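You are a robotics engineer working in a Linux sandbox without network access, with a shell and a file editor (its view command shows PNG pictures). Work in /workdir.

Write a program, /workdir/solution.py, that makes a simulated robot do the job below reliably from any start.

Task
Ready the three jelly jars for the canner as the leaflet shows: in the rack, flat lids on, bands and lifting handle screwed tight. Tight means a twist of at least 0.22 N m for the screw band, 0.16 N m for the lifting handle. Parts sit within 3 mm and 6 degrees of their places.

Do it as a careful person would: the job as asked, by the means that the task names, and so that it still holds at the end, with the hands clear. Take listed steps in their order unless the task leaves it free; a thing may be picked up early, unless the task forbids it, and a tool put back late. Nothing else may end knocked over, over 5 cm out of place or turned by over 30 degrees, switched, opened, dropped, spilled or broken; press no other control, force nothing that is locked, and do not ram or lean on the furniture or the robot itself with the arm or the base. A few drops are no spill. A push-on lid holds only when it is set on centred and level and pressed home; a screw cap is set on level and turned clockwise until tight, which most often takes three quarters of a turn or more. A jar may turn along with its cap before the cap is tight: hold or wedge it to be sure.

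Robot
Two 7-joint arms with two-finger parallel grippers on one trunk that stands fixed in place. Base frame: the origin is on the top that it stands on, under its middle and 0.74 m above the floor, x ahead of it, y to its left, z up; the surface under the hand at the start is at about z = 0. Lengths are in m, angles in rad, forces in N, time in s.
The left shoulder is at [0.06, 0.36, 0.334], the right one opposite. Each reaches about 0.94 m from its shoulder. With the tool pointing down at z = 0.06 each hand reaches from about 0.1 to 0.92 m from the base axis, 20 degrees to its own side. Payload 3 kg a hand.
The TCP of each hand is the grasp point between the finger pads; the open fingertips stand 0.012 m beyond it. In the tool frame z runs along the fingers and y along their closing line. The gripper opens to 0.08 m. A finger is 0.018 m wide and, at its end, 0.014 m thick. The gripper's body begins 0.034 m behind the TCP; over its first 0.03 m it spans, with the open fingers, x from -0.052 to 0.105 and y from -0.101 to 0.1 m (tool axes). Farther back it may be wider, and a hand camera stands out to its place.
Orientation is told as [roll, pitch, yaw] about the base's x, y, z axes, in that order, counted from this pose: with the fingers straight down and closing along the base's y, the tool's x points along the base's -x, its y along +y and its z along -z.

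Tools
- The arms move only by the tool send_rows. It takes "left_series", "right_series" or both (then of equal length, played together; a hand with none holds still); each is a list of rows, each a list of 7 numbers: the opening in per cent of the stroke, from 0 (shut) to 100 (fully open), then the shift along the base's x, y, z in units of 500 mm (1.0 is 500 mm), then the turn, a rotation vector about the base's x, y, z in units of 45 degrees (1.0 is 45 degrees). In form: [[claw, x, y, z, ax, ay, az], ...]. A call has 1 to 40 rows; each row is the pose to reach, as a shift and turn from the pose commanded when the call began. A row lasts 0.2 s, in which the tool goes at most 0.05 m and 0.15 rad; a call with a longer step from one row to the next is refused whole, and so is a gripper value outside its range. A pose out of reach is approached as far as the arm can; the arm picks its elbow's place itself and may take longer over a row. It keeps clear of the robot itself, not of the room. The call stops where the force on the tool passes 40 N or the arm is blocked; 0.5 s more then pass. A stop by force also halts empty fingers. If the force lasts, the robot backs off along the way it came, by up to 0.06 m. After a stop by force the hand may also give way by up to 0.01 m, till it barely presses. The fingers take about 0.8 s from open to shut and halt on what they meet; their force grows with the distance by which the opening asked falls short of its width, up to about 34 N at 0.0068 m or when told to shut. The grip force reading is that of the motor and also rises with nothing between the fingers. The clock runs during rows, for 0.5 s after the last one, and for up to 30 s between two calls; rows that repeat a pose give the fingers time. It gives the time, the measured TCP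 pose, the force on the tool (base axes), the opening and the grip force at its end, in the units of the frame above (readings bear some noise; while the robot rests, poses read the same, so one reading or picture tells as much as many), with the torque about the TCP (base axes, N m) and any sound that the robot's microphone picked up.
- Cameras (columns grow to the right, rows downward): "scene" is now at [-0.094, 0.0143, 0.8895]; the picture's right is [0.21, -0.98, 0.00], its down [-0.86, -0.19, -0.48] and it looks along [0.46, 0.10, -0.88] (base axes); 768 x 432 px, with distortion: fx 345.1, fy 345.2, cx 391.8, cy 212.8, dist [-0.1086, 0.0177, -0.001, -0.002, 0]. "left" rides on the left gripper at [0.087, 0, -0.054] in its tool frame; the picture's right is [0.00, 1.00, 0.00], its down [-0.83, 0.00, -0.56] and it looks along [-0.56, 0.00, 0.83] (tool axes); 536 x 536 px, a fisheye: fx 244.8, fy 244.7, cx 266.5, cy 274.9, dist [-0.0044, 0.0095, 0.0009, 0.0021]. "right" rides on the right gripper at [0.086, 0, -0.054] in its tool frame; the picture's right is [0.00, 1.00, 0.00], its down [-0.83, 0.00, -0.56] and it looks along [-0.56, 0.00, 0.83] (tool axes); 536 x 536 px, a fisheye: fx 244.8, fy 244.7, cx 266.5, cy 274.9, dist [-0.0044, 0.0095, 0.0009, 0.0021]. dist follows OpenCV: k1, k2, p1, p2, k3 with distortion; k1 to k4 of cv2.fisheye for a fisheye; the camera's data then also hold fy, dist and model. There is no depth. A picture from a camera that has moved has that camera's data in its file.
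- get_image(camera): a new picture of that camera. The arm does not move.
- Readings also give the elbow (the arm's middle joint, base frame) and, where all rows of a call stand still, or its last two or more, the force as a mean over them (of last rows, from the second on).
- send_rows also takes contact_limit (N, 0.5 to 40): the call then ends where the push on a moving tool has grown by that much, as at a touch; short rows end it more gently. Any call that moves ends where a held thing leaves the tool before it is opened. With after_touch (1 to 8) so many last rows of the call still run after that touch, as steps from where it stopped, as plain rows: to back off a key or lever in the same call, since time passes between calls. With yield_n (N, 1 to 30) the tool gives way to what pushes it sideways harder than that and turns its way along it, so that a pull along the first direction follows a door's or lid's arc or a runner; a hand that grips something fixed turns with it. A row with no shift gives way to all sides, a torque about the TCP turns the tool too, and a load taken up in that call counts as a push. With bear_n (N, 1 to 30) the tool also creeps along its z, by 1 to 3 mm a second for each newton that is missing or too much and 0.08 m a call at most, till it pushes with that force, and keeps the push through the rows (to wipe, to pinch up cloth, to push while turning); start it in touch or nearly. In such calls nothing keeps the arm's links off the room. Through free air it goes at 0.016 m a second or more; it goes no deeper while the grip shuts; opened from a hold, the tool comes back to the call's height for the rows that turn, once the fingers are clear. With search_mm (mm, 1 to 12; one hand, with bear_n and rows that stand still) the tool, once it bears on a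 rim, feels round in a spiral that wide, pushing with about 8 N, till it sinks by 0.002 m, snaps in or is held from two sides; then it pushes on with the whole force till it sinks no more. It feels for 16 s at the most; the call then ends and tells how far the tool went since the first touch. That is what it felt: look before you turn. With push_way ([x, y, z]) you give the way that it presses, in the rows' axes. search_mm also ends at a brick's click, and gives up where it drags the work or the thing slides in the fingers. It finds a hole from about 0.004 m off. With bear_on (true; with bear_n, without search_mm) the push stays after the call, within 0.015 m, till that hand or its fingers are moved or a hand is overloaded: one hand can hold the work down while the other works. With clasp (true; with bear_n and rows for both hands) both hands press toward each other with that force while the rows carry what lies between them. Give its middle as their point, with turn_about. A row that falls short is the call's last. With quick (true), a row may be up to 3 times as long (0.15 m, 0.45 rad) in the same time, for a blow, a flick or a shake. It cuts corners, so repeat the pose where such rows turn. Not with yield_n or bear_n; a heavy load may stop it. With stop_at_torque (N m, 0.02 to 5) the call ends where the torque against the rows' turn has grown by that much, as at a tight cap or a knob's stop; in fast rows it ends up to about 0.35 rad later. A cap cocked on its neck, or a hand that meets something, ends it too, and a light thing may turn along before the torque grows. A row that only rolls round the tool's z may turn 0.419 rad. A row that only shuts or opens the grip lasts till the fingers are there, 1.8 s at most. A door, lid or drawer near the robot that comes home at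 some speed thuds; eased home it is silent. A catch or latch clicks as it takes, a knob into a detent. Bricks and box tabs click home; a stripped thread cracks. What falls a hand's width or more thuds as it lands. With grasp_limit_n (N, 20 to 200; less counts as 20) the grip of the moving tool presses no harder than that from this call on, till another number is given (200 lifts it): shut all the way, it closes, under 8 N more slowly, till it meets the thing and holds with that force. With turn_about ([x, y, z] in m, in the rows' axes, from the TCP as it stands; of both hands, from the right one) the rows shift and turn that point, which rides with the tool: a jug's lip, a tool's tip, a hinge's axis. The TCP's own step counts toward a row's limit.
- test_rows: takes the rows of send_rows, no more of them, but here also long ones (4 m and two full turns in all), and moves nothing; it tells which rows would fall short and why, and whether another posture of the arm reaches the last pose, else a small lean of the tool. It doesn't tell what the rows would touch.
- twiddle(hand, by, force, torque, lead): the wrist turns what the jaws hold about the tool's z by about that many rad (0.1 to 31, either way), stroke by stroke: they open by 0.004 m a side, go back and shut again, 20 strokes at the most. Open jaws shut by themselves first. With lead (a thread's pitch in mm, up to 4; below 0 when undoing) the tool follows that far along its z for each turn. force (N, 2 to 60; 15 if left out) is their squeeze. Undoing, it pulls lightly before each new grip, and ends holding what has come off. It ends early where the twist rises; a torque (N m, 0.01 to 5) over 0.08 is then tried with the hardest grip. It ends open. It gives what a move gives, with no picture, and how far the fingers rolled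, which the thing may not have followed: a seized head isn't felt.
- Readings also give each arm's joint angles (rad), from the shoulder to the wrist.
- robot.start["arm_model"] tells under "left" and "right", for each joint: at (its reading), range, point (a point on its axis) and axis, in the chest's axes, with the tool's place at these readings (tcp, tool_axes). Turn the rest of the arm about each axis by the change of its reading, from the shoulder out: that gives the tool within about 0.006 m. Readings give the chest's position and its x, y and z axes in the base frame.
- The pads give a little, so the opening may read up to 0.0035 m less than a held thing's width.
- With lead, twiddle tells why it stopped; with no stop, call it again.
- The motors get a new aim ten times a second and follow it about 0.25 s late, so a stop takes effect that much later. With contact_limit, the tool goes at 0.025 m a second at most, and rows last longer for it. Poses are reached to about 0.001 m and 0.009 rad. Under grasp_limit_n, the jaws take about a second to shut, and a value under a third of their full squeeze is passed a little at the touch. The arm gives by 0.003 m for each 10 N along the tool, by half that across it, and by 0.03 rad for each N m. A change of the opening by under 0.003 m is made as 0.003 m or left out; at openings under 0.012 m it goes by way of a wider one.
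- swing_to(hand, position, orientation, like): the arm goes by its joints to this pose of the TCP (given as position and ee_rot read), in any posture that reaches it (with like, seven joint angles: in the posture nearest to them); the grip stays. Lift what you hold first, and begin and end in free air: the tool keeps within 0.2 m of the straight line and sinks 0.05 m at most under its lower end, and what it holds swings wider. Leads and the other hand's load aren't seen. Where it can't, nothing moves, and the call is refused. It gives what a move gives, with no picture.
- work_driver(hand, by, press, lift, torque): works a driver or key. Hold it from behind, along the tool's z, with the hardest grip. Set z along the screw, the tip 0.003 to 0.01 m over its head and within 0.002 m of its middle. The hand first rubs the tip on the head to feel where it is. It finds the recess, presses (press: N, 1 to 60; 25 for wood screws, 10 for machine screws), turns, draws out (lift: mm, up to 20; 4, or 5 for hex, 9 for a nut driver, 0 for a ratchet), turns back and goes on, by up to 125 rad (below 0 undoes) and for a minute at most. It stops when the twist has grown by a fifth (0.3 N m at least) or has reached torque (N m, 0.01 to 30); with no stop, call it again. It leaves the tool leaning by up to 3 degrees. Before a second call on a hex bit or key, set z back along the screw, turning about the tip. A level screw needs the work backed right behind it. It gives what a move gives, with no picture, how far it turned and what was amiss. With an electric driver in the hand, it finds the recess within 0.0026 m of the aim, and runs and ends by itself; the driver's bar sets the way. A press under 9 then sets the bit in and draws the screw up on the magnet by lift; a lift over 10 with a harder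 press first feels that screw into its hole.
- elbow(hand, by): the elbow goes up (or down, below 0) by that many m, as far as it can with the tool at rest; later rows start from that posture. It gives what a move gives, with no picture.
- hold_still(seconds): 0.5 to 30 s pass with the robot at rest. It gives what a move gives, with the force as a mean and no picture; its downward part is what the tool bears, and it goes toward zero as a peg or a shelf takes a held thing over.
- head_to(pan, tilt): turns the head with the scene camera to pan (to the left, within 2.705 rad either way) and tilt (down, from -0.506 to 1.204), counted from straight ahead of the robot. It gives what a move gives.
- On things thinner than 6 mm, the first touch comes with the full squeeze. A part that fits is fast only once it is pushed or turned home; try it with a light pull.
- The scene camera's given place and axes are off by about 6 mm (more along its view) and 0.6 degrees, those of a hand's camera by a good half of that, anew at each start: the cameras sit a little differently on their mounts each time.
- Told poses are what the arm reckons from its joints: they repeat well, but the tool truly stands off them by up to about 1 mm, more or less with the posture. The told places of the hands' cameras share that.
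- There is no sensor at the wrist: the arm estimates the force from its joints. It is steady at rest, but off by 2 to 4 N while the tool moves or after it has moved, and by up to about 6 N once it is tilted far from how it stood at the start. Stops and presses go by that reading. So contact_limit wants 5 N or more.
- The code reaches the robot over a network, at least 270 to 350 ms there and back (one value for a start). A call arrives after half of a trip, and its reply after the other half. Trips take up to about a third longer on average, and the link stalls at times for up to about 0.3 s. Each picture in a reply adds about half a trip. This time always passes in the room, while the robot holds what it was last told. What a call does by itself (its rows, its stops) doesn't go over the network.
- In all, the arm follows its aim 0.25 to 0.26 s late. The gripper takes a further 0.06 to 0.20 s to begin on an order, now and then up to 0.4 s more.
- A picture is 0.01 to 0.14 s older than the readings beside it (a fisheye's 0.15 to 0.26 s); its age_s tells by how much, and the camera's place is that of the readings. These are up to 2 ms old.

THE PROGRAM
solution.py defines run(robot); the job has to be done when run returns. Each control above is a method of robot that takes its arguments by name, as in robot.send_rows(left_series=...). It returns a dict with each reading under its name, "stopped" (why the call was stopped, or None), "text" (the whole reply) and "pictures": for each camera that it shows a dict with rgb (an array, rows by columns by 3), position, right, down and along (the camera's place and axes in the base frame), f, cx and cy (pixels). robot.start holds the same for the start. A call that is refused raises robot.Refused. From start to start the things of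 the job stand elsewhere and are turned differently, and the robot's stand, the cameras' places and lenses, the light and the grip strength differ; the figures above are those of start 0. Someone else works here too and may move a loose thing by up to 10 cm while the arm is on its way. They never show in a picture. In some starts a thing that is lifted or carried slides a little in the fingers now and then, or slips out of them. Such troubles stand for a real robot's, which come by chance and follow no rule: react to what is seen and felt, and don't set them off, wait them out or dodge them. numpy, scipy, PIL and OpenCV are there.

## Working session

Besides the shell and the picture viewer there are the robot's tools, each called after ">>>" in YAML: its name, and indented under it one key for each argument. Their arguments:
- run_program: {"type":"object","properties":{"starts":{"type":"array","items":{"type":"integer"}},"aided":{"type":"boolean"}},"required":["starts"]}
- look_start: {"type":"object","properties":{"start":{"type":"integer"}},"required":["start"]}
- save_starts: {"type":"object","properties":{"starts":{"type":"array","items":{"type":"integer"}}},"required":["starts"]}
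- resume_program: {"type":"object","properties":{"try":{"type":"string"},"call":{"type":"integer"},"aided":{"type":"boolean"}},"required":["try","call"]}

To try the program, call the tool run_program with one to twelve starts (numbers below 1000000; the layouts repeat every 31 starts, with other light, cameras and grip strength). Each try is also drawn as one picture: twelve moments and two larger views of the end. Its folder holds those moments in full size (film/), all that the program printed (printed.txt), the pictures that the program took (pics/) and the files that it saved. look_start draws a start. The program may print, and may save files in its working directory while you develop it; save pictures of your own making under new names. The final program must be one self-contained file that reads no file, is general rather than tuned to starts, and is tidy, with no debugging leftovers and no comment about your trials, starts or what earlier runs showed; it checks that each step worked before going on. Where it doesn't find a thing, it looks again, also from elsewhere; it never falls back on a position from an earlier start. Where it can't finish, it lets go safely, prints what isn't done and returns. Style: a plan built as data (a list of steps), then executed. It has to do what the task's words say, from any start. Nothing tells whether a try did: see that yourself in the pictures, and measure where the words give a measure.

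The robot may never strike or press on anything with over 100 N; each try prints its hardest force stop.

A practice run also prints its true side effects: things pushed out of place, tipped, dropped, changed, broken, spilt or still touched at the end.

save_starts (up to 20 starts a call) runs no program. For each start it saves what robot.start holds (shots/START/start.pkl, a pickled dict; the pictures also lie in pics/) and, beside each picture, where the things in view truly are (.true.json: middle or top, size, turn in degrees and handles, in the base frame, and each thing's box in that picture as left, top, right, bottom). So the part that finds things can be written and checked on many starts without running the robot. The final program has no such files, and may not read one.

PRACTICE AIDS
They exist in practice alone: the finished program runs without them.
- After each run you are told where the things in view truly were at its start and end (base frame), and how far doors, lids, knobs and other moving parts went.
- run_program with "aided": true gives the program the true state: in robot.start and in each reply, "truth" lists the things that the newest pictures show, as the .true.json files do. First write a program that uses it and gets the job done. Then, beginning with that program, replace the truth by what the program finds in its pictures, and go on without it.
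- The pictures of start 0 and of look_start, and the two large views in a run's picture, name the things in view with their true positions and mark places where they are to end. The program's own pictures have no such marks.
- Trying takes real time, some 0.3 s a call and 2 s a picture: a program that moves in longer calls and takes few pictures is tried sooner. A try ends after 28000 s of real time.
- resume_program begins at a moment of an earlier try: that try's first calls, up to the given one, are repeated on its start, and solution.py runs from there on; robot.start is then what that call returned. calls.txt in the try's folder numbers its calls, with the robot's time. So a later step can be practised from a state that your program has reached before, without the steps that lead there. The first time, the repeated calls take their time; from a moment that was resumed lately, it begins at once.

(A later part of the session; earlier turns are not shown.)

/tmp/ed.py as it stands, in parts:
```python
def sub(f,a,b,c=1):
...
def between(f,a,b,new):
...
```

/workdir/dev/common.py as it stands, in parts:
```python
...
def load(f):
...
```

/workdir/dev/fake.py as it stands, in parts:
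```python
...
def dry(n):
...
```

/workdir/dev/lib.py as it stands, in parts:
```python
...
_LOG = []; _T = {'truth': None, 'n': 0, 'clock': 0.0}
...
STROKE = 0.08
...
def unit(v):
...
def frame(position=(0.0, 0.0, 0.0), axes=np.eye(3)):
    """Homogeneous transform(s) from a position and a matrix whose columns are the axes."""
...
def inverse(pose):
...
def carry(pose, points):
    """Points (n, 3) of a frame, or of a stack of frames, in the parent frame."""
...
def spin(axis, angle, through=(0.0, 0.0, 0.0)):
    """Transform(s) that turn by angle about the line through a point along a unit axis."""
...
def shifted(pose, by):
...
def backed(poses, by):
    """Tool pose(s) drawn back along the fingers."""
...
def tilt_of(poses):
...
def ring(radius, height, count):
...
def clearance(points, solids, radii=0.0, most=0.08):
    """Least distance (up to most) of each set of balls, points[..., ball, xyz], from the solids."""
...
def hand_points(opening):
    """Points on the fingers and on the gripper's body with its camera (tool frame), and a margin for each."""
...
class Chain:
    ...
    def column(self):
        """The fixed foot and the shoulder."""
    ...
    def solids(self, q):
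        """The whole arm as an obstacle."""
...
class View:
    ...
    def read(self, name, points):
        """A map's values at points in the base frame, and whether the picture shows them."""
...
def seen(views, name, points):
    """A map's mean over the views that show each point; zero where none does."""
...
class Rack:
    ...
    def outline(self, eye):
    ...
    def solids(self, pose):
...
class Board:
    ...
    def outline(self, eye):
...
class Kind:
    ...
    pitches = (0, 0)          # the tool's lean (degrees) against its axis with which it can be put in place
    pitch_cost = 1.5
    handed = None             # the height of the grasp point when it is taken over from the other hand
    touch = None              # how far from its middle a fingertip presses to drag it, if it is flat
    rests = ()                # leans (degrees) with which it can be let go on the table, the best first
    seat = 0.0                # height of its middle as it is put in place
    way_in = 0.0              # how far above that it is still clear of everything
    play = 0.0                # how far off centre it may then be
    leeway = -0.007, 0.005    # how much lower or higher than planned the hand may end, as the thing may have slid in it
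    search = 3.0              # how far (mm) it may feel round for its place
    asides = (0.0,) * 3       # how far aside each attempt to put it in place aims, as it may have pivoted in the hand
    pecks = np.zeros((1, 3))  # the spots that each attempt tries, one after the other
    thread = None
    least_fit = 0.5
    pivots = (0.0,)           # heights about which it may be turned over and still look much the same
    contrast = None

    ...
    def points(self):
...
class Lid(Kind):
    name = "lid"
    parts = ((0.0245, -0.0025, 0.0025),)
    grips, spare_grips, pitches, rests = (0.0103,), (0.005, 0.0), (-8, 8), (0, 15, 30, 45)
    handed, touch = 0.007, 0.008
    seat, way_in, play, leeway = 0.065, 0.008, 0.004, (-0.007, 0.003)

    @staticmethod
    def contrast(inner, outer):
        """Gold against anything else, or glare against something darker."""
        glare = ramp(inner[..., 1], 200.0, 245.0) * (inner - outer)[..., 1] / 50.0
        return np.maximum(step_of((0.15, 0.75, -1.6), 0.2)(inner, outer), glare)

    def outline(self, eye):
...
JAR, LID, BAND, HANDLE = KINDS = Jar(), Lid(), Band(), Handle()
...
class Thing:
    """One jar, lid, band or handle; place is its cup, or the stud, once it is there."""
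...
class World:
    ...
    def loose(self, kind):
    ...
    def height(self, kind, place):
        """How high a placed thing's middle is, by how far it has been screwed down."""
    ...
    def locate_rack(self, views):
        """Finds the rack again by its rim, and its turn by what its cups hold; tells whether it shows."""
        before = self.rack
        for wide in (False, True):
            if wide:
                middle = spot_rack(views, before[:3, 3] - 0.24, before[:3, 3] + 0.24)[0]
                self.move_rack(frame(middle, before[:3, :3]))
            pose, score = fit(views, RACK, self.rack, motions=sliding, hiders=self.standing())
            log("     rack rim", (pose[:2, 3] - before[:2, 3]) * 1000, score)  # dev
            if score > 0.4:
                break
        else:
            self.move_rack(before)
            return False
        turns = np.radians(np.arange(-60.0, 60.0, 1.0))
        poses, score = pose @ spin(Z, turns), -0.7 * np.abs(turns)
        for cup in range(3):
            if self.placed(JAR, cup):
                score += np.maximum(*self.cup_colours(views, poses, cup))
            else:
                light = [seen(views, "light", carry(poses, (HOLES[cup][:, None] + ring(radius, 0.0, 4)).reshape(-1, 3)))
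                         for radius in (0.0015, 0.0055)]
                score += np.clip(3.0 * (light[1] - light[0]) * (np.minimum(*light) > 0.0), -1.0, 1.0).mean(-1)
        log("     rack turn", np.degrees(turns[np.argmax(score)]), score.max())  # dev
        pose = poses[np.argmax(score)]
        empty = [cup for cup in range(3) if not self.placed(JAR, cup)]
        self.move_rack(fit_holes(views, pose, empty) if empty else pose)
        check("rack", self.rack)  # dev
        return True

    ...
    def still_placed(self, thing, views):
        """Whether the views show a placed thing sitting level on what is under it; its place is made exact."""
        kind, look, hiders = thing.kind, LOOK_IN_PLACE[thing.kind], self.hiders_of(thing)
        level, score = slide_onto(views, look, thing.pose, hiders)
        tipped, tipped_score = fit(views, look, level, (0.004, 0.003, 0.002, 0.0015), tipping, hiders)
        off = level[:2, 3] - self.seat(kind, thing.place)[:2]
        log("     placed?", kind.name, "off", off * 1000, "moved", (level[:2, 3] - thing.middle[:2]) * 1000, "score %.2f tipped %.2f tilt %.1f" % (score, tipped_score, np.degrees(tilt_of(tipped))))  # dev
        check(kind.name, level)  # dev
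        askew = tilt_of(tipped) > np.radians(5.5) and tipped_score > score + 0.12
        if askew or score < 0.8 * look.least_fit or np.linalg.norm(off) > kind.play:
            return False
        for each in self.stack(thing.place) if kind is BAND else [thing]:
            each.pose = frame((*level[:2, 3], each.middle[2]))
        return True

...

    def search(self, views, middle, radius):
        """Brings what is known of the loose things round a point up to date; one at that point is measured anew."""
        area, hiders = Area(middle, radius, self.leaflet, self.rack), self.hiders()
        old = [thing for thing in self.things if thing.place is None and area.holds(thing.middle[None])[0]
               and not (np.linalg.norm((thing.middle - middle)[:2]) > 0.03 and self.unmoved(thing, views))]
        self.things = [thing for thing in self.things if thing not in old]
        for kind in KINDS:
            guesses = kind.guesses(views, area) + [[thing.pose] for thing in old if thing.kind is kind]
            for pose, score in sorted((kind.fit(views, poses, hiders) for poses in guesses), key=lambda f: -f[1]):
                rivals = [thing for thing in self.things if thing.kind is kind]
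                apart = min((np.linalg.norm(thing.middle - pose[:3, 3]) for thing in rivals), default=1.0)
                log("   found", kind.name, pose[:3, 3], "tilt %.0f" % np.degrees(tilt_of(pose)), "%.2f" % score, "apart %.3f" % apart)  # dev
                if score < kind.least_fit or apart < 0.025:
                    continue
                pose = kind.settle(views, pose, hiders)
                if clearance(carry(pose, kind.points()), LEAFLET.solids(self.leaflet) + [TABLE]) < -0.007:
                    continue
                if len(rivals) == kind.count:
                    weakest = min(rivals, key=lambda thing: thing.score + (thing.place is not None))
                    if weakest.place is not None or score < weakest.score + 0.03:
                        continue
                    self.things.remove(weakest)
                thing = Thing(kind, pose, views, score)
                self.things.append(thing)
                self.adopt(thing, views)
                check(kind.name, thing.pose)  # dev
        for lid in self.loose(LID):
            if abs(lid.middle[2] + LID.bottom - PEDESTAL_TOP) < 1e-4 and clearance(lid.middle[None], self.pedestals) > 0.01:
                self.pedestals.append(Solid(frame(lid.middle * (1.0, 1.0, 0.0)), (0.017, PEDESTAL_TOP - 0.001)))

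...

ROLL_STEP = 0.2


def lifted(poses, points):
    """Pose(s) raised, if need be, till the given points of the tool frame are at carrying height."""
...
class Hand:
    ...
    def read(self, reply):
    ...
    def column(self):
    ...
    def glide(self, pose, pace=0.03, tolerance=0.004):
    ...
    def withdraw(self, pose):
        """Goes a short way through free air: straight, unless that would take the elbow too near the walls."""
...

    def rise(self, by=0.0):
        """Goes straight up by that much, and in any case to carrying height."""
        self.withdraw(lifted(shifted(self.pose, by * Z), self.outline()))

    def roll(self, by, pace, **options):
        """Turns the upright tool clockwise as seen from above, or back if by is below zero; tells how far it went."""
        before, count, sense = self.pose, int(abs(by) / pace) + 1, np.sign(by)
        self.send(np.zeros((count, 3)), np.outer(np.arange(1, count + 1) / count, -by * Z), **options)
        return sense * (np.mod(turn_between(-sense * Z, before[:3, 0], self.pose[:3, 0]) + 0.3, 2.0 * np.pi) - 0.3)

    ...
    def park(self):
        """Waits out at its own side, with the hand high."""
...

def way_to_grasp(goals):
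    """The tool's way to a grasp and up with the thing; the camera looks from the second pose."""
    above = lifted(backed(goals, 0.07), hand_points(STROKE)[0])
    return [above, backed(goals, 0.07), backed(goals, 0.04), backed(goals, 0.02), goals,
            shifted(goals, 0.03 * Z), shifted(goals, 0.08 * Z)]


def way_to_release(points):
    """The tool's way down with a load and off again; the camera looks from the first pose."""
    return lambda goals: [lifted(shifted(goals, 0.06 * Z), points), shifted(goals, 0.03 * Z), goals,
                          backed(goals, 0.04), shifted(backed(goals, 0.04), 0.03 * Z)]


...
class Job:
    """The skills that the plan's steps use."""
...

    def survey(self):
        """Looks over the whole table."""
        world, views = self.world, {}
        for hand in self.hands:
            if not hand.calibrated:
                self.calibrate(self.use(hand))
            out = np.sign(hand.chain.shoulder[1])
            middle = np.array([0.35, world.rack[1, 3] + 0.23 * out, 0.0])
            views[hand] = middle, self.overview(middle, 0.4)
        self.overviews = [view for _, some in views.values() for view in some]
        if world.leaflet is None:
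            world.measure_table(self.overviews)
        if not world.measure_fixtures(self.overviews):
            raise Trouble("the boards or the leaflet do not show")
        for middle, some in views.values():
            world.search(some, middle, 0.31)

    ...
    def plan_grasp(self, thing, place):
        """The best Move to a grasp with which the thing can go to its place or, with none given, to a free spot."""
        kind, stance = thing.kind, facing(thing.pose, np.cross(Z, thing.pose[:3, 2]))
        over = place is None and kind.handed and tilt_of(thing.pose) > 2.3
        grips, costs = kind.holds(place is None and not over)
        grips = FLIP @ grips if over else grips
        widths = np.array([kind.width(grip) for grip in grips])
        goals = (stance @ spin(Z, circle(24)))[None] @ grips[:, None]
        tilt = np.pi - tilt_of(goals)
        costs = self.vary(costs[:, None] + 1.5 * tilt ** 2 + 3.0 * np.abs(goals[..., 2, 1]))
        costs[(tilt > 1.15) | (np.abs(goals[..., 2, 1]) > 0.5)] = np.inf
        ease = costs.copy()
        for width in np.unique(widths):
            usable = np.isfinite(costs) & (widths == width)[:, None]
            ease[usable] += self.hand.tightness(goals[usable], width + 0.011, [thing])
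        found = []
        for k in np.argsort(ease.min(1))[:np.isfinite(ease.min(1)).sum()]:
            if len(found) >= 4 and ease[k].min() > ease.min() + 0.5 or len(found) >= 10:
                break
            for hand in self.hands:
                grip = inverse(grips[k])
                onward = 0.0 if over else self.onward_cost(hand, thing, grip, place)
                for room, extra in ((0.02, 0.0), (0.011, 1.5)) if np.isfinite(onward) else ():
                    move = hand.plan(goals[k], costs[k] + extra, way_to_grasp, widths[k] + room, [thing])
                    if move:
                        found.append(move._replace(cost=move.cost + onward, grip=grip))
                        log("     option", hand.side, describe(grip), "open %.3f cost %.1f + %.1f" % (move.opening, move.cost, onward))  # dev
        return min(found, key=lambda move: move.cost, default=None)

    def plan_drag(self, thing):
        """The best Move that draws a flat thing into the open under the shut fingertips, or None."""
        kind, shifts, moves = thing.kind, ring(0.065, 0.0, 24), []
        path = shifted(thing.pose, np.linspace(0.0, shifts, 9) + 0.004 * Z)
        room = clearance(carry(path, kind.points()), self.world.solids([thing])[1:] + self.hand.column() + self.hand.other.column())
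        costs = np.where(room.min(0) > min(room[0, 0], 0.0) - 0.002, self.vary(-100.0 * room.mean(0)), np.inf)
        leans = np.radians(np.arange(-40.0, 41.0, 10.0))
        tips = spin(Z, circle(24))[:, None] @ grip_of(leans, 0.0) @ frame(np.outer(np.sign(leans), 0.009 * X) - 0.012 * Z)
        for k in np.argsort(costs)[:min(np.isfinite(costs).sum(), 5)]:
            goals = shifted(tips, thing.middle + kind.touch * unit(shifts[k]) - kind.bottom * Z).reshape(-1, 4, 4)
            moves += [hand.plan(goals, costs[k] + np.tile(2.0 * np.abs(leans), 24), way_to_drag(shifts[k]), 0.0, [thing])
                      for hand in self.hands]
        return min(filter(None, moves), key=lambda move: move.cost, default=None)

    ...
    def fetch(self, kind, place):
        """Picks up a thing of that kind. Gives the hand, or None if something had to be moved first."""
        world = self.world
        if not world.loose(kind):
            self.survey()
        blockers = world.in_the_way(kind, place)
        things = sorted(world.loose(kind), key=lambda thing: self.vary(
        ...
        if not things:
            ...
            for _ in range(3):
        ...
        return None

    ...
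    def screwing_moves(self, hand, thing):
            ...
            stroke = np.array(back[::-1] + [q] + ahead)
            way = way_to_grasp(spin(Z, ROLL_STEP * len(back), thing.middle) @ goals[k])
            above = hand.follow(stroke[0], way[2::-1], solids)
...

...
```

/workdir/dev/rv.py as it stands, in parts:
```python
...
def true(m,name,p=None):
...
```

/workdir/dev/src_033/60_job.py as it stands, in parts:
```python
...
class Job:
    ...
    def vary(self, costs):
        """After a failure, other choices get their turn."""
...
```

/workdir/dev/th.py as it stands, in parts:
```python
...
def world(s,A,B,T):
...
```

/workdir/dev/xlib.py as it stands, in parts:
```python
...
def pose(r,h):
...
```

```bash
cd /workdir; cat /tmp/dry84.py; cat dev/dry.sh; cat dev/src/20_arm.py; cat dev/src/devlog.py
```

```text
import sys; sys.path.insert(0,'/workdir/dev')
import fake, lib as S, numpy as np, time
from lib import *
def co(job,plan):
    for hand in job.hands: hand.rise(max(0.37 - hand.pose[2, 3], 0.0)); hand.rest = hand.q
    job.survey(); w=job.world
    for h in job.hands: h.park()
    w.things=[t for t in w.things if t.kind is HANDLE]
    thing=Thing(BAND,frame((.1855,-.436,.0075)),[],1); w.things.append(thing)
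    h=job.hands[1]; P,mg=hand_points(0.067)
    az=np.arctan2(-.076,.1255)
    print([S.describe(g) for g in BAND.holds(True)[0] if g[2,2]<-0.3])
    for pitch in (-48,-24,-16):
        G=thing.pose@spin(Z,az+np.pi)@grip_of(np.radians(pitch),0.009)@spin(Z,np.pi*(pitch<-30))
        for W in way_to_grasp(G[None]):
            i,q=h.chain.postures(W); m=h.chain.margin(q); gap=h.arm_gap(q,h.surroundings([thing])) if len(q) else q[:,0]
            print(pitch,W[0,:3,3].round(3),h.tightness(W,0.067,[thing]),'margin %.2f'%m.max(initial=0),'gap %.3f'%gap[m>0.06].max(initial=-1), q[np.argmax(np.minimum(gap*5,m))].round(2) if len(q) else '')
    return []
Job.carry_out=co
import os; os.chdir('/tmp')
S._LOG[:]=[open(f'/tmp/dry.txt','w',buffering=1)]; fake.dry(22)
#!/bin/bash
export OMP_NUM_THREADS=1 OPENBLAS_NUM_THREADS=1
cd /workdir; python3 dev/build.py dev/lib.py
echo "$@" | tr ' ' '\n' | xargs -P2 -I{} sh -c 'timeout 500 python3 dev/fake.py {} 2>&1 | uniq -c | tail -6 | cut -c1-170'
# --------------------------------------------------------------------------- the arm's model

def turn_between(axis, a, b):
    """Angle about a unit axis that takes the vector(s) a to b."""
    return np.arctan2(np.cross(a, b) @ axis, np.sum(a * b, -1) - (a @ axis) * (b @ axis))


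def two_turns(outer, inner, a, b):
    """Both angle pairs about two square axes, inner first, that take a to b (nan where none does)."""
    on_outer, on_inner = b @ outer, a @ inner
    rest = np.sum(a * a, -1) - on_outer ** 2 - on_inner ** 2
    side = np.sqrt(np.where(rest >= 0.0, rest, np.nan)) * np.array([[1.0], [-1.0]])
    middle = on_outer[:, None] * outer + on_inner[:, None] * inner + side[..., None] * np.cross(outer, inner)
    return turn_between(outer, middle, b).ravel(), turn_between(inner, a, middle).ravel()


def hand_points(opening):
    """Points on the fingers and on the gripper's body with its camera (tool frame), and a margin for each."""
    fingers = [(x, side * (opening / 2.0 + out), z)
               for z, thick in ((0.012, 0.014), (0.0, 0.015), (-0.012, 0.02), (-0.024, 0.027))
               for x in (-0.009, 0.0, 0.009) for out in (0.0, thick) for side in (-1.0, 1.0)]
    across = np.linspace(-0.1, 0.1, 11)
    body = np.vstack([grid((-0.028, 0.0, 0.028), across, (-0.036,)), grid((-0.031, 0.031), across, (-0.065, -0.1)),
                      grid((-0.051,), (-0.025, 0.0, 0.025), (-0.048, -0.07, -0.095)),
                      grid((0.055, 0.08, 0.103), (-0.018, 0.0, 0.018), (-0.036, -0.08))])
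    return np.vstack([fingers, body]), np.repeat([0.0, 0.004], [len(fingers), len(body)])


class Chain:
    """Kinematics of one arm, with balls that cover its links."""

    def __init__(self, model, chest):
        axis, point = unit(model["axis"]), np.array(model["point"]) + chest
        tool = frame(np.array(model["tcp"]) + chest, Rotation.from_matrix(np.transpose(model["tool_axes"])).as_matrix())
        for j in range(6, -1, -1):
            back = spin(axis[j], -model["at"][j], point[j])
            axis[j + 1:], point[j + 1:], tool = axis[j + 1:] @ back[:3, :3].T, carry(back, point[j + 1:]), back @ tool
        self.axis, self.point, self.tool = axis, point, tool
        self.low, self.high = np.array(model["range"]).T
        self.shoulder, upper, elbow, self.wrist = point[0], point[2], point[3], point[5]
        fore = self.wrist + axis[4] * ((elbow - self.wrist) @ axis[4])
        flange, palm = carry(tool, [(0.0, 0.0, -0.27), (0.0, 0.0, -0.12)])
        self.bones = [(2, (self.shoulder + upper) / 2.0, upper, 0.065),
                      (3, elbow - 0.06 * axis[3], elbow + 0.06 * axis[3], 0.065),
                      (4, fore + 0.15 * (self.wrist - fore), fore + 0.75 * (self.wrist - fore), 0.065),
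                      (4, self.wrist - 0.07 * axis[5], self.wrist + 0.07 * axis[5], 0.055),
                      (6, flange, palm, 0.047)]
        self.radii = np.repeat([bone[3] for bone in self.bones], 4)

    def links(self, q):
        poses = [spin(self.axis[0], q[..., 0], self.point[0])]
        for j in range(1, 7):
            poses.append(poses[-1] @ spin(self.axis[j], q[..., j], self.point[j]))
        return poses

    def place(self, q):
        """Tool pose(s) and the centres of the links' balls at the joint angles q."""
        links = self.links(q)
        balls = [carry(links[j], np.linspace(a, b, 4)) for j, a, b, _ in self.bones]
        return links[6] @ self.tool, np.concatenate(balls, -2)

    def column(self):
        """The fixed foot and the shoulder."""
        foot = self.shoulder * (1.0, 1.0, 0.0)
        return [block(foot + (-0.15, -0.09, 0.0), foot + (0.0, 0.09, 0.13)),
                Solid(frame(foot), (0.07, 0.2)),
                capsule(foot + 0.26 * Z, self.shoulder, 0.1)]

    def solids(self, q):
        """The whole arm as an obstacle."""
        tool, balls = self.place(q)
        limbs = [capsule(balls[4 * i], balls[4 * i + 3], bone[3]) for i, bone in enumerate(self.bones)]
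        hand = [Solid(tool @ frame((0.0, 0.0, -0.068)), (0.032, 0.102, 0.035)),
                Solid(tool @ frame((0.0, 0.0, -0.011)), (0.012, 0.067, 0.024)),
                Solid(tool @ frame((0.026, 0.0, -0.065)), (0.08, 0.025, 0.032))]
        return self.column() + limbs + hand

    def margin(self, q):
        return np.minimum(q - self.low, self.high - q).min(-1)

    def slopes(self, q):
        """Tool pose(s), and how the tool shifts and turns with each joint."""
        links = np.stack(self.links(q), -3)
        tool, turned = links[..., 6, :, :] @ self.tool, links[..., :3, :3]
        axes, pivots = (turned @ self.axis[..., None])[..., 0], (turned @ self.point[..., None])[..., 0]
        levers = tool[..., None, :3, 3] - pivots - links[..., :3, 3]
        return tool, np.swapaxes(np.concatenate([np.cross(axes, levers), axes], -1), -1, -2)

    def agility(self, q):
        """Near zero in postures from which the tool cannot move every way."""
        return np.linalg.svd(self.slopes(q)[1], compute_uv=False)[..., -1]

    def follow(self, q, pose):
        """The posture in which rows leave the arm at a nearby pose, moving its joints least; None if out of reach."""
        start = q
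        for _ in range(6):
            tool, slopes = self.slopes(q)
            miss = np.concatenate(twist(tool, pose))
            if np.linalg.norm(miss) < 0.001:
                return q if np.linalg.norm(q - start) < 0.8 else None
            q = q + np.linalg.pinv(slopes, 0.005) @ miss
        return None

    def postures(self, poses, last=None):
        """All postures that reach the poses, for a set of angles of the last joint: (pose index, q)."""
        axis, point = self.axis, self.point
        if last is None:
            last = np.linspace(self.low[6] + 0.12, self.high[6] - 0.12, 48)
        last = np.broadcast_to(last, (len(poses), np.shape(last)[-1]))
        index, q7 = np.repeat(np.arange(len(poses)), last.shape[1]), last.ravel()
        sixth = (poses @ inverse(self.tool))[index] @ spin(axis[6], -q7, point[6])
        shoulder = carry(inverse(sixth), [self.shoulder])[:, 0] - self.wrist
        upper, fore = self.shoulder - point[3], self.wrist - point[3]
        cosine = (upper @ upper + fore @ fore - np.sum(shoulder ** 2, -1)) / (
            2.0 * np.linalg.norm(upper) * np.linalg.norm(fore))
        q4 = turn_between(axis[3], fore, upper) - np.arccos(np.where(np.abs(cosine) < 1.0, cosine, np.nan))
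        q4 = np.mod(q4, 2.0 * np.pi)
        keep = (q4 > self.low[3]) & (q4 < self.high[3])
        index, q4, q7, sixth, shoulder = index[keep], q4[keep], q7[keep], sixth[keep], shoulder[keep]
        bent = carry(spin(axis[3], -q4, point[3]), [self.shoulder])[:, 0] - self.wrist
        q5, q6 = two_turns(axis[4], axis[5], shoulder, bent)
        index, q4, q7, sixth = np.tile(index, 2), np.tile(q4, 2), np.tile(q7, 2), np.tile(sixth, (2, 1, 1))
        third = (sixth @ spin(axis[5], -q6) @ spin(axis[4], -q5) @ spin(axis[3], -q4))[:, :3, :3]
        q1, q2 = two_turns(axis[0], axis[1], np.tile(axis[2], (len(third), 1)), third @ axis[2])
        rest = (spin(axis[1], -q2) @ spin(axis[0], -q1))[:, :3, :3] @ np.tile(third, (2, 1, 1))
        q3 = turn_between(axis[2], axis[1], rest @ axis[1])
        q = np.stack([q1, q2, q3, *(np.tile(v, 2) for v in (q4, q5, q6, q7))], -1)
        keep = self.margin(q) > 0.0
        return np.tile(index, 2)[keep], q[keep]


import time, pickle, os
np.set_printoptions(precision=4, suppress=True, linewidth=220)
_LOG = []; _T = {'truth': None, 'n': 0, 'clock': 0.0}
def log(*a):
    if not _LOG: _LOG.append(open('log.txt', 'w', buffering=1) if '/runs/' in os.getcwd() else open('/tmp/log.txt', 'w', buffering=1))
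    print(*[np.round(x, 4 if np.abs(x).max() < 1 else 1) if isinstance(x, (np.ndarray, np.floating)) and np.size(x) and np.size(x) != 7 else x for x in a], file=_LOG[0])
def log_reply(side, r):
    extra = [l[:260] for l in r["text"].split("\n") if not l.startswith(("left", "right", "chest", "head", "clock"))] if _T['n'] else ''
    log("  #%d" % _T['n'], side[0], r["clock"], r[side + "_position"], r[side + "_ee_rot"], "F", r[side + "_force"], "Tz", r[side + "_ft_torque"][2], "w", r[side + "_grip_width"], r[side + "_grip_force"], "q", np.round(r[side + "_joint angles"], 2).tolist(), extra or "")
def describe(g):
    a = g[:3, 2]
    return "(%.1f %.1f %.1f p%.1f r%.1f)" % (*(1000 * g[:3, 3]), np.degrees(np.arctan2(a[0], -a[2])), np.degrees(np.arcsin(a[1])))
def nearest(name, p):
    T = [t for t in _T['truth'] or [] if t['name'].endswith(name.split()[0]) and 'centre' in t]
    return min(T, key=lambda t: np.linalg.norm(np.array(t['centre']) - p)) if T else None
def check(name, pose, tool=None):
    t = nearest(name, pose[:3, 3])
    if t:
        e = 1000 * (pose[:3, 3] - t['centre']) * ((1, 1, 0) if name == 'rack' else 1)
        if tool is not None: e = e @ tool[:3, :3]
        log("       ERR", name, np.round(e, 1), "tilt %.1f true %s" % (np.degrees(tilt_of(pose)), t['tilt']), t['centre'], t['yaw'])
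def check_turn(hand, turned):
    p = hand.pose[:3, 3]
    log("     turned %.2f" % turned, [(n, t['centre'], t['yaw'], t['tilt']) for n in (('band', 'jar', 'rack') if p[2] < 0.1 else ('handle', 'rack')) for t in [nearest(n, p)] if t])
def keep_picture(hand, picture):
    with open('views.pkl' if '/runs/' in os.getcwd() else '/tmp/views.pkl', 'ab') as f:
        pickle.dump(dict(n=_T['n'], side=hand.side, tool=hand.pose, mount=hand.mount, width=hand.width, felt=hand.felt, truth=_T['truth'],
                         held=hand.held and hand.held.kind.name, grip=hand.grip, pic={k: v for k, v in picture.items() if k != 'rgb'}), f)
    log("  #%d picture" % _T['n'], hand.side)
class Spy:
    def __init__(s, robot): s.robot, s.start, s.Refused = robot, robot.start, robot.Refused; _T['truth'] = robot.start.get('truth')
    def __getattr__(s, name):
        def call(**k):
            r = getattr(s.robot, name)(**k); _T['n'] += 1
            if r.get('clock', 0) > 1700 or _T['n'] > 1500: raise SystemExit('budget')
            if r.get('truth'): _T['truth'] = r['truth']
            return r
        return call
```

```bash
cd /workdir; cat > /tmp/e34.py <<'EOF'
exec(open('/tmp/ed.py').read())
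# 1: a kind that is missing is looked for more leniently
sub('40_world.py','''    def search(self, views, middle, radius):
        """Brings what is known of the loose things round a point up to date; one at that point is measured anew."""
''','''    def search(self, views, middle, radius, missing=None):
        """Brings what is known of the loose things round a point up to date; one at that point is measured anew.
        For a kind that is missing, a poorer likeness will do."""
''')
sub('40_world.py','''if score < kind.least_fit or apart < 0.025:''','''if score < (0.8 if kind is missing else 1.0) * kind.least_fit or apart < 0.025:''')
sub('60_job.py','''    def survey(self):''','''    def survey(self, missing=None):''')
sub('60_job.py','''world.search(some, middle, 0.31)''','''world.search(some, middle, 0.31, missing)''')
sub('60_job.py','''        if not world.loose(kind):
            self.survey()''','''        if not world.loose(kind):
            self.survey(kind)''')
# 2
sub('40_world.py','''pose @ spin(Z, turns), -0.7 * np.abs(turns)''','''pose @ spin(Z, turns), -0.7 * np.abs(turns) - 0.3 * (turns != 0.0)''')
sub('40_world.py','''askew = tilt_of(tipped) > np.radians(5.5) and''','''askew = tilt_of(tipped) > np.radians(kind.wobble) and''')
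sub('36_things.py','''    leeway = -0.007, 0.005 ''','''    wobble = 5.5              # and how far (degrees) it may then seem to lean
    leeway = -0.007, 0.005 ''')
sub('36_things.py','''seat, way_in, play, leeway = 0.065, 0.008, 0.004, (-0.007, 0.003)''','''seat, way_in, play, wobble, leeway = 0.065, 0.008, 0.005, 11.0, (-0.007, 0.003)''')
EOF
python3 /tmp/e34.py; python3 dev/build.py dev/lib.py; OMP_NUM_THREADS=1 timeout 500 python3 /tmp/dry84.py 2>&1 | tail -30; cat dev/src/10_geometry.py
```

```text
['(0.0 0.0 6.0 p72.0 r0.0)', '(0.0 0.0 9.0 p72.0 r0.0)', '(0.0 0.0 0.0 p72.0 r0.0)', '(0.0 0.0 6.0 p64.0 r0.0)', '(0.0 0.0 9.0 p64.0 r0.0)', '(0.0 0.0 0.0 p64.0 r0.0)', '(0.0 0.0 6.0 p56.0 r0.0)', '(0.0 0.0 9.0 p56.0 r0.0)', '(0.0 0.0 0.0 p56.0 r0.0)', '(0.0 0.0 6.0 p48.0 r0.0)', '(0.0 0.0 9.0 p48.0 r0.0)', '(0.0 0.0 0.0 p48.0 r0.0)', '(0.0 0.0 6.0 p40.0 r0.0)', '(0.0 0.0 9.0 p40.0 r0.0)', '(0.0 0.0 0.0 p40.0 r0.0)', '(0.0 0.0 6.0 p32.0 r0.0)', '(0.0 0.0 9.0 p32.0 r0.0)', '(0.0 0.0 0.0 p32.0 r0.0)', '(0.0 0.0 6.0 p24.0 r0.0)', '(0.0 0.0 9.0 p24.0 r0.0)', '(0.0 0.0 0.0 p24.0 r0.0)', '(0.0 0.0 6.0 p16.0 r0.0)', '(0.0 0.0 9.0 p16.0 r0.0)', '(0.0 0.0 0.0 p16.0 r0.0)', '(0.0 0.0 6.0 p8.0 r0.0)', '(0.0 0.0 9.0 p8.0 r0.0)', '(0.0 0.0 0.0 p8.0 r0.0)', '(0.0 0.0 6.0 p0.0 r0.0)', '(0.0 0.0 9.0 p0.0 r0.0)', '(0.0 0.0 0.0 p0.0 r0.0)', '(0.0 0.0 6.0 p-8.0 r0.0)', '(0.0 0.0 9.0 p-8.0 r0.0)', '(0.0 0.0 0.0 p-8.0 r0.0)', '(0.0 0.0 6.0 p-16.0 r0.0)', '(0.0 0.0 9.0 p-16.0 r0.0)', '(0.0 0.0 0.0 p-16.0 r0.0)', '(0.0 0.0 6.0 p-24.0 r0.0)', '(0.0 0.0 9.0 p-24.0 r0.0)', '(0.0 0.0 0.0 p-24.0 r0.0)', '(0.0 0.0 6.0 p-32.0 r0.0)', '(0.0 0.0 9.0 p-32.0 r0.0)', '(0.0 0.0 0.0 p-32.0 r0.0)', '(0.0 0.0 6.0 p-40.0 r0.0)', '(0.0 0.0 9.0 p-40.0 r0.0)', '(0.0 0.0 0.0 p-40.0 r0.0)', '(0.0 0.0 6.0 p-48.0 r0.0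)', '(0.0 0.0 9.0 p-48.0 r0.0)', '(0.0 0.0 0.0 p-48.0 r0.0)', '(0.0 0.0 6.0 p-56.0 r0.0)', '(0.0 0.0 9.0 p-56.0 r0.0)', '(0.0 0.0 0.0 p-56.0 r0.0)', '(0.0 0.0 6.0 p-64.0 r0.0)', '(0.0 0.0 9.0 p-64.0 r0.0)', '(0.0 0.0 0.0 p-64.0 r0.0)', '(0.0 0.0 6.0 p-72.0 r0.0)', '(0.0 0.0 9.0 p-72.0 r0.0)', '(0.0 0.0 0.0 p-72.0 r0.0)']
-48 [ 0.23  -0.463  0.1  ] [0.] margin 0.36 gap 0.080 [ 0.89 -1.3  -1.76  2.68 -0.95  1.77  0.91]
-48 [ 0.23  -0.463  0.063] [0.] margin 0.39 gap 0.080 [ 0.93 -1.33 -1.87  2.65 -1.05  1.73  0.91]
-48 [ 0.211 -0.451  0.043] [0.] margin 0.34 gap 0.057 [ 0.91 -1.32 -1.94  2.7  -1.12  1.69  0.91]
-48 [ 0.198 -0.444  0.03 ] [0.] margin 0.31 gap 0.045 [ 0.46  0.45 -0.8   2.82  0.49  0.95 -0.38]
-48 [ 0.186 -0.436  0.016] [4.301] margin 0.29 gap 0.035 [-1.08  0.36  0.42  2.86 -0.28  0.81  0.21]
-48 [ 0.186 -0.436  0.046] [3.4726] margin 0.26 gap 0.029 [ 1.5  -0.35 -2.23  2.89 -0.42  0.96  0.32]
-48 [ 0.186 -0.436  0.096] [inf] margin 0.22 gap 0.030 [ 0.69 -1.55 -1.8   2.81 -1.09  1.98  1.02]
-24 [ 0.21  -0.451  0.1  ] [0.] margin 0.03 gap -1.000 [ 0.47 -1.49 -1.66  3.01 -1.32  1.75 -2.24]
-24 [ 0.21  -0.451  0.08 ] [0.] margin 0.04 gap -1.000 [ 0.48 -1.49 -1.75  3.   -1.41  1.73 -2.24]
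-24 [ 0.199 -0.444  0.053] [0.] margin 0.05 gap -1.000 [ 2.21 -0.49 -2.67  2.62  2.77 -0.53  0.44]
-24 [ 0.192 -0.44   0.035] [0.] margin 0.10 gap 0.039 [-0.2   0.54 -0.43  2.63 -2.73 -0.47 -0.49]
-24 [ 0.186 -0.436  0.016] [0.7803] margin 0.16 gap 0.031 [-0.84  0.59  0.4   2.63  2.67 -0.42  0.56]
-24 [ 0.186 -0.436  0.046] [0.] margin 0.09 gap 0.026 [-0.16  0.5  -0.48  2.67 -2.73 -0.48 -0.49]
-24 [ 0.186 -0.436  0.096] [0.] margin 0.00 gap -1.000 
-16 [ 0.202 -0.446  0.099] [0.] margin 0.04 gap -1.000 [ 1.83 -0.27 -2.27  2.74  2.8  -0.53  0.44]
-16 [ 0.202 -0.446  0.084] [0.] margin 0.09 gap 0.013 [ 2.   -0.3  -2.44  2.73  2.79 -0.48  0.44]
-16 [ 0.195 -0.442  0.055] [0.] margin 0.18 gap 0.014 [ 2.25 -0.36 -2.69  2.73  2.79 -0.38  0.44]
-16 [ 0.19  -0.439  0.036] [0.0084] margin 0.24 gap 0.013 [ 2.3  -0.42 -2.72  2.74  2.7  -0.32  0.56]
-16 [ 0.186 -0.436  0.016] [1.3407] margin 0.29 gap 0.015 [ 2.38 -0.48 -2.77  2.74  2.61 -0.26  0.67]
-16 [ 0.186 -0.436  0.046] [0.8343] margin 0.22 gap 0.005 [ 2.31 -0.37 -2.75  2.76  2.8  -0.34  0.44]
-16 [ 0.186 -0.436  0.096] [2.3165] margin 0.08 gap -0.009 [ 1.8  -0.24 -2.24  2.8   2.8  -0.49  0.44]
# --------------------------------------------------------------------------- geometry

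X, Y, Z = np.eye(3)
TOOL_DOWN = np.diag([-1.0, 1.0, -1.0])
FLIP = np.diag([1.0, -1.0, -1.0, 1.0])


def unit(v):
    v = np.asarray(v, float)
    return v / (np.linalg.norm(v, axis=-1, keepdims=True) + 1e-12)


def angle_between(a, b):
    return np.arccos(np.clip(np.sum(unit(a) * unit(b), -1), -1.0, 1.0))


def frame(position=(0.0, 0.0, 0.0), axes=np.eye(3)):
    """Homogeneous transform(s) from a position and a matrix whose columns are the axes."""
    position, axes = np.asarray(position, float), np.asarray(axes, float)
    out = np.zeros(np.broadcast_shapes(position.shape[:-1], axes.shape[:-2]) + (4, 4))
    out[..., :3, :3], out[..., :3, 3], out[..., 3, 3] = axes, position, 1.0
    return out


def inverse(pose):
    back = np.swapaxes(pose[..., :3, :3], -1, -2)
    return frame(-(back @ pose[..., :3, 3:])[..., 0], back)


def carry(pose, points):
    """Points (n, 3) of a frame, or of a stack of frames, in the parent frame."""
    return np.asarray(points, float) @ np.swapaxes(pose[..., :3, :3], -1, -2) + pose[..., None, :3, 3]


def spin(axis, angle, through=(0.0, 0.0, 0.0)):
    """Transform(s) that turn by angle about the line through a point along a unit axis."""
    x, y, z = axis
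    cross = np.array([[0.0, -z, y], [z, 0.0, -x], [-y, x, 0.0]])
    angle = np.asarray(angle, float)[..., None, None]
    axes = np.eye(3) + np.sin(angle) * cross + (1.0 - np.cos(angle)) * (cross @ cross)
    through = np.asarray(through, float)
    return frame(through - axes @ through, axes)


def shifted(pose, by):
    return frame(by) @ pose


def level_pose(x, y, yaw):
    return shifted(spin(Z, yaw), (x, y, 0.0))


def along(position, axis):
    """The frame at a position whose z is the given axis, turned as little as possible."""
    axis = unit(axis)
    hinge = np.cross(Z, axis)
    hinge = unit(hinge) if np.linalg.norm(hinge) > 1e-9 else X
    return shifted(spin(hinge, angle_between(Z, axis)), position)


def facing(pose, y):
    """The same place and z axis, with the y axis as near as may be to the given direction."""
    x = np.cross(y, pose[:3, 2])
    x = unit(x) if np.linalg.norm(x) > 1e-6 else pose[:3, 0]
    return frame(pose[:3, 3], np.stack([x, np.cross(pose[:3, 2], x), pose[:3, 2]], -1))


def backed(poses, by):
    """Tool pose(s) drawn back along the fingers."""
    return poses @ frame(-by * Z)


def tilt_of(poses):
    return angle_between(poses[..., :3, 2], Z)


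def twist(start, goal):
    """Shift and rotation vector, in the parent's axes, that lead from one pose to another."""
    return goal[:3, 3] - start[:3, 3], Rotation.from_matrix(goal[:3, :3] @ start[:3, :3].T).as_rotvec()


def nudge(change):
    """The transform of six numbers: a shift and a rotation vector."""
    return frame(change[:3], Rotation.from_rotvec(change[3:]).as_matrix())


def ring(radius, height, count):
    angle = np.linspace(0.0, 2.0 * np.pi, count, endpoint=False)
    return np.stack([radius * np.cos(angle), radius * np.sin(angle), np.full(count, height)], -1)


def circle(count):
    return np.linspace(-np.pi, np.pi, count, endpoint=False)


def grid(*axes):
    return np.stack(np.meshgrid(*axes, indexing="ij"), -1).reshape(-1, len(axes))


class Solid:
    """A box (three half sizes) or a cylinder along z (radius and half height), with rounded edges."""

    def __init__(self, pose, half, rounding=0.0):
        self.pose, self.half, self.rounding = pose, np.asarray(half, float), rounding
        self.bound = np.linalg.norm(self.half) + rounding

    def distance(self, points):
        local = np.abs((points - self.pose[:3, 3]) @ self.pose[:3, :3])
        if len(self.half) == 2:
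            local = np.stack([np.hypot(local[..., 0], local[..., 1]), local[..., 2]], -1)
        local = local - self.half
        outside = np.sqrt(np.sum(np.maximum(local, 0.0) ** 2, -1))
        return outside + np.minimum(local.max(-1), 0.0) - self.rounding


def block(low, high):
    low, high = np.asarray(low, float), np.asarray(high, float)
    return Solid(frame((low + high) / 2.0), (high - low) / 2.0)


def capsule(a, b, radius):
    return Solid(along((a + b) / 2.0, b - a), (0.0, np.linalg.norm(b - a) / 2.0), radius)


def swollen(solids, by):
    return [Solid(solid.pose, solid.half, solid.rounding + by) for solid in solids]


def clearance(points, solids, radii=0.0, most=0.08):
    """Least distance (up to most) of each set of balls, points[..., ball, xyz], from the solids."""
    least = np.full(points.shape[:-2], most)
    if least.size:
        flat = points.reshape(-1, 3)
        low, high = flat.min(0), flat.max(0)
        reach = most + np.max(radii)
        for solid in solids:
            centre = solid.pose[:3, 3]
            if np.linalg.norm(centre - np.clip(centre, low, high)) < solid.bound + reach:
                least = np.minimum(least, (solid.distance(points) - radii).min(-1))
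    return least
```

```bash
cd /workdir; python3 - <<'EOF'
import glob,json,numpy as np
D=[]
for f in sorted(glob.glob('shots/*/pics/*scene*.true.json')+glob.glob('shots/*/*scene*.true.json')):
    T=json.load(open(f))
    T=T if isinstance(T,list) else T.get('things',T)
    for t in T:
        if 'centre' in t and any(t['name'].endswith(k) for k in('jar','lid','band','handle')):
            c=np.array(t['centre'])
            D.append((min(np.hypot(c[0]-.06,c[1]-s*.36) for s in(1,-1)),t['name'],f.split('/')[1],c.round(3).tolist()))
D.sort()
print(len(D)); 
for d in D[:25]: print(d)
EOF
```

```text
307
(np.float64(0.13224220203853232), 'currant jelly jar', '0', [0.192, 0.352, 0.031])
(np.float64(0.15554099138169333), 'screw band', '5', [0.213, -0.332, 0.017])
(np.float64(0.16788686666919483), 'screw band', '9', [0.225, -0.391, 0.016])
(np.float64(0.17722584461641025), 'screw band', '7', [0.235, -0.332, 0.016])
(np.float64(0.1777667010438119), 'screw band', '26', [0.236, -0.385, 0.02])
(np.float64(0.18853381659532595), 'screw band', '16', [0.247, -0.384, 0.02])
(np.float64(0.19319679086361657), 'screw band', '18', [0.25, -0.325, 0.02])
(np.float64(0.19343732835210478), 'currant jelly jar', '4', [0.217, 0.473, 0.031])
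(np.float64(0.19525624189766638), 'screw band', '1', [0.25, -0.405, 0.02])
(np.float64(0.19665706191235546), 'currant jelly jar', '19', [0.225, 0.467, 0.037])
(np.float64(0.19682479518597243), 'screw band', '23', [0.238, -0.276, 0.02])
(np.float64(0.19747404892795406), 'currant jelly jar', '8', [0.224, 0.47, 0.031])
(np.float64(0.19942417105255822), 'flat lid', '9', [0.227, -0.251, 0.029])
(np.float64(0.20220039564748632), 'flat lid', '16', [0.254, -0.303, 0.029])
(np.float64(0.20268448386593382), 'screw band', '28', [0.244, -0.275, 0.02])
(np.float64(0.2027806696901852), 'screw band', '30', [0.248, -0.436, 0.016])
(np.float64(0.20400980368599936), 'currant jelly jar', '20', [0.222, 0.484, 0.031])
(np.float64(0.2040882162203394), 'screw band', '24', [0.246, -0.444, 0.014])
(np.float64(0.20506096654409878), 'currant jelly jar', '10', [0.221, 0.487, 0.031])
(np.float64(0.20591260281974003), 'screw band', '13', [0.264, -0.388, 0.02])
(np.float64(0.2060728026693479), 'currant jelly jar', '2', [0.231, 0.475, 0.031])
(np.float64(0.20654539452623968), 'screw band', '21', [0.266, -0.375, 0.02])
(np.float64(0.2100523744212381), 'screw band', '22', [0.261, -0.421, 0.016])
(np.float64(0.21208488866489286), 'currant jelly jar', '14', [0.226, 0.492, 0.027])
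(np.float64(0.21208488866489286), 'flat lid', '13', [0.264, -0.302, 0.029])
```

```bash
cd /workdir; cat > /tmp/e34b.py <<'EOF'
exec(open('/tmp/ed.py').read())
between('60_job.py','def way_to_grasp(goals):','def way_to_release','''def way_to_grasp(aside):
    """The tool's way to a grasp and up with the thing; the camera looks from the second pose."""
    return lambda goals: [lifted(backed(goals, 0.07), hand_points(STROKE)[0]), backed(goals, 0.07), backed(goals, 0.04),
                          backed(goals, 0.02), goals, shifted(goals, 0.03 * Z), shifted(goals, 0.08 * Z + aside)]


''')
sub('60_job.py','''                grip = inverse(grips[k])
''','''                grip, way = inverse(grips[k]), way_to_grasp(hand.way_out(thing.middle))
''')
sub('60_job.py','''costs[k] + extra, way_to_grasp, widths[k]''','''costs[k] + extra, way, widths[k]''')
sub('60_job.py','''way = way_to_grasp(spin(Z, ROLL_STEP''','''way = way_to_grasp(0.0)(spin(Z, ROLL_STEP''')
between('50_hand.py','    def rise(self, by=0.0):','    def roll(','''    def way_out(self, point):
        """The shift that takes the hand out from under its own shoulder, if the point lies there."""
        out = (point - self.chain.shoulder) * (1.0, 1.0, 0.0)
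        return 0.06 * unit(out) * (np.linalg.norm(out) < UNDER_SHOULDER)

    def rise(self, by=0.0):
        """Goes up by that much, and in any case to carrying height."""
        goal, aside = lifted(shifted(self.pose, by * Z), self.outline()), self.way_out(self.pose[:3, 3])
        if aside.any() and goal[2, 3] > self.pose[2, 3] + 0.03:
            self.glide(shifted(self.pose, 0.03 * Z), 0.025, 0.02)
            goal = shifted(goal, aside)
        self.withdraw(goal)

''')
sub('50_hand.py','ROLL_STEP = 0.2\n','ROLL_STEP = 0.2\nUNDER_SHOULDER = 0.17\n')
sub('60_job.py','np.arange(-40.0, 41.0, 10.0)','np.arange(-60.0, 61.0, 10.0)')
EOF
python3 /tmp/e34b.py; python3 dev/build.py dev/lib.py
cat > /tmp/map84.py <<'EOF'
import sys; sys.path.insert(0,'/workdir/dev')
import fake, lib as S, numpy as np, time
from lib import *
def co(job,plan):
    for hand in job.hands: hand.rise(max(0.37 - hand.pose[2, 3], 0.0)); hand.rest = hand.q
    job.survey(); w=job.world
    for h in job.hands: h.park()
    w.boards={}; w.pedestals=[]
    kind={'b':BAND,'l':LID,'j':JAR}[sys.argv[1]]
    print('rack',w.rack[:3,3],'left',w.left)
    for U in (0.0,0.25):
      S.UNDER_SHOULDER=U
      for d in (0.115,0.13,0.15,0.17,0.19):
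        row=[]
        for az in (-70,-30,0,30,70):
            p=np.array([.06+d*np.cos(np.radians(az)),-.36+d*np.sin(np.radians(az)),-kind.bottom])
            thing=Thing(kind,frame(p),[],1); w.things=[thing]
            m=job.plan_grasp(thing,None)
            if m: row.append('%s%4.0f'%(m.hand.side[0],m.cost))
            else:
                m=job.plan_drag(thing) if kind.touch else None
                row.append('drag%s'%m.hand.side[0] if m else '  -  ')
        print(kind.name,U,d,row,flush=True)
    return []
Job.carry_out=co
import os; os.chdir('/tmp')
S._LOG[:]=[open(f'/tmp/dry.txt','w',buffering=1)]; fake.dry(22)
EOF
export OMP_NUM_THREADS=1 OPENBLAS_NUM_THREADS=1
(timeout 550 python3 /tmp/map84.py b > /tmp/mb.txt 2>&1 &  timeout 550 python3 /tmp/map84.py l > /tmp/ml.txt 2>&1; wait); cat /tmp/mb.txt /tmp/ml.txt
```

```text
rack [ 0.352 -0.11   0.   ] left 0.5
band 0.0 0.115 ['  -  ', '  -  ', 'dragl', 'dragl', 'dragl']
band 0.0 0.13 ['dragr', 'dragr', 'dragl', 'l  11', 'l  13']
band 0.0 0.15 ['dragr', 'dragr', 'l  11', 'l  10', 'l  10']
band 0.0 0.17 ['r   8', 'r   8', 'l  11', 'l  10', 'l  10']
band 0.0 0.19 ['r   8', 'r   8', 'l  12', 'l   9', 'l  10']
band 0.25 0.115 ['  -  ', '  -  ', 'dragl', 'dragl', 'dragl']
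band 0.25 0.13 ['dragr', 'dragr', 'dragl', 'l  11', 'l  13']
band 0.25 0.15 ['r  15', 'r  12', 'l  11', 'l  10', 'l  10']
band 0.25 0.17 ['r   8', 'r   8', 'l  11', 'l  10', 'l  10']
band 0.25 0.19 ['r   9', 'r   8', 'l  12', 'l   9', 'l  10']
rack [ 0.352 -0.11   0.   ] left 0.5
lid 0.0 0.115 ['  -  ', '  -  ', '  -  ', '  -  ', '  -  ']
lid 0.0 0.13 ['  -  ', '  -  ', '  -  ', 'l  14', 'l  20']
lid 0.0 0.15 ['dragr', 'dragr', 'l  15', 'l  13', 'l  13']
lid 0.0 0.17 ['dragr', 'dragr', 'l  14', 'l  14', 'l  13']
lid 0.0 0.19 ['dragr', 'dragr', 'l  15', 'l  11', 'l  11']
lid 0.25 0.115 ['  -  ', '  -  ', '  -  ', '  -  ', '  -  ']
lid 0.25 0.13 ['  -  ', '  -  ', '  -  ', 'l  14', 'l  20']
lid 0.25 0.15 ['dragr', 'dragr', 'l  15', 'l  13', 'l  13']
lid 0.25 0.17 ['dragr', 'dragr', 'l  14', 'l  14', 'l  13']
lid 0.25 0.19 ['r  14', 'r  13', 'l  15', 'l  11', 'l  11']
```

```bash
cd /workdir; cat > /tmp/e34c.py <<'EOF'
exec(open('/tmp/ed.py').read())
between('60_job.py','        room = clearance(carry(path, kind.points())','        leans = np.radians(np.arange(-60','''        solids = self.world.solids([thing])[1:] + self.hand.column() + self.hand.other.column()
        room = clearance(carry(path, kind.points()), solids)
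        bare = seen(self.overviews, "felt", (thing.middle * (1.0, 1.0, 0.0) + shifts)[:, None] + ring(0.045, 0.0, 12))
        costs = self.vary(-100.0 * room.mean(0) - 4.0 * bare.mean(-1))
        costs[room.min(0) <= min(room[0, 0], 0.0) - 0.002] = np.inf
''')
EOF
python3 /tmp/e34c.py; python3 dev/build.py /tmp/final.py final; python3 -m py_compile /tmp/final.py; wc /tmp/final.py; awk 'length>125{print FILENAME":"NR": "length}' /tmp/final.py; grep -nE "log\(|check\(|Spy|keep_picture|describe|# dev|__import__|open\(" /tmp/final.py
python3 - <<'EOF'
import ast,re,collections
src=open('/tmp/final.py').read(); t=ast.parse(src)
defs=[]
for n in ast.walk(t):
    if isinstance(n,(ast.FunctionDef,ast.ClassDef)): defs.append(n.name)
for n in t.body+[m for c in t.body if isinstance(c,ast.ClassDef) for m in c.body]:
    if isinstance(n,ast.Assign):
        for x in n.targets:
            defs+= [e.id for e in ast.walk(x) if isinstance(e,ast.Name)]
    if isinstance(n,(ast.Import,ast.ImportFrom)): defs+=[a.asname or a.name for a in n.names]
loads=collections.Counter()
for n in ast.walk(t):
    if isinstance(n,ast.Name) and isinstance(n.ctx,ast.Load): loads[n.id]+=1
    if isinstance(n,ast.Attribute) and isinstance(n.ctx,ast.Load): loads[n.attr]+=1
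    if isinstance(n,ast.Constant) and isinstance(n.value,str): loads[n.value]+=1
print('unused',sorted({d for d in defs if not loads[d]}))
st={n.attr for n in ast.walk(t) if isinstance(n,ast.Attribute) and isinstance(n.ctx,ast.Store)}
print('attrs never read',[a for a in st if not loads[a]])
for f in ast.walk(t):
    if isinstance(f,ast.FunctionDef):
        s={n.id for n in ast.walk(f) if isinstance(n,ast.Name) and isinstance(n.ctx,ast.Store)}|{a.arg for a in f.args.args}
        l={n.id for n in ast.walk(f) if isinstance(n,ast.Name) and isinstance(n.ctx,ast.Load)}
        u=s-l-{'_','self'}
        if u: print(f.name,f.lineno,u)
import builtins
allst={n.id for n in ast.walk(t) if isinstance(n,ast.Name) and isinstance(n.ctx,ast.Store)}|set(defs)|{a.arg for n in ast.walk(t) if isinstance(n,ast.arguments) for a in n.args+([n.kwarg] if n.kwarg else [])+([n.vararg] if n.vararg else [])}|{n.name for n in ast.walk(t) if isinstance(n,ast.ExceptHandler)}
print('undefined',{n.id for n in ast.walk(t) if isinstance(n,ast.Name) and n.id not in allst and not hasattr(builtins,n.id)})
EOF
```

```text
  2321  14179 119826 /tmp/final.py
/tmp/final.py:877: 126
/tmp/final.py:1504: 126
318:    light = np.log(blur(rgb, 0.8) + 6.0)
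389:        light = np.log(blur(self.rgb[..., 1], 0.8) + 6.0)
577:    change = np.log((inner + 8.0) / (outer + 8.0))
unused ['__init__', 'run']
attrs never read []
outline 593 {'eye'}
outline 708 {'eye'}
outline 748 {'eye'}
take 1941 {'kind'}
undefined set()
```

```bash
cd /workdir; timeout 560 dev/dry.sh 21 22 23 25
```

```text
      1 SIGHT 21 left (42.4 0.0 24.5 p-60.0 r0.0) wrist az 60 [(-60, 25, 26, 0), (-165, 55, 32, 1), (-105, 55, 32, 1)]
      1 21 calls 286 clock 591 cpu 48.9 [12]
      1 Trying again: the left arm has no clear way
      1 SIGHT 22 left (34.0 0.0 35.2 p-44.0 r0.0) wrist az 30 [(-75, 25, 32, 0), (-165, 55, 31, 0), (149, 40, 32, 0)]
      1 22 calls 285 clock 598 cpu 65.1 [14]
      1 SIGHT 25 left (31.5 0.0 37.5 p-40.0 r0.0) wrist az 30 [(-134, 40, 26, 0), (-74, 25, 32, 0), (-164, 40, 26, 0)]
      1 25 calls 222 clock 475 cpu 27.3 [9]
      1 SIGHT 23 left (44.0 0.0 26.5 p-64.0 r0.0) wrist az 45 [(-134, 55, 26, 0), (-59, 25, 31, 0), (-179, 55, 32, 0)]
      1 23 calls 268 clock 564 cpu 43.6 [12]
```

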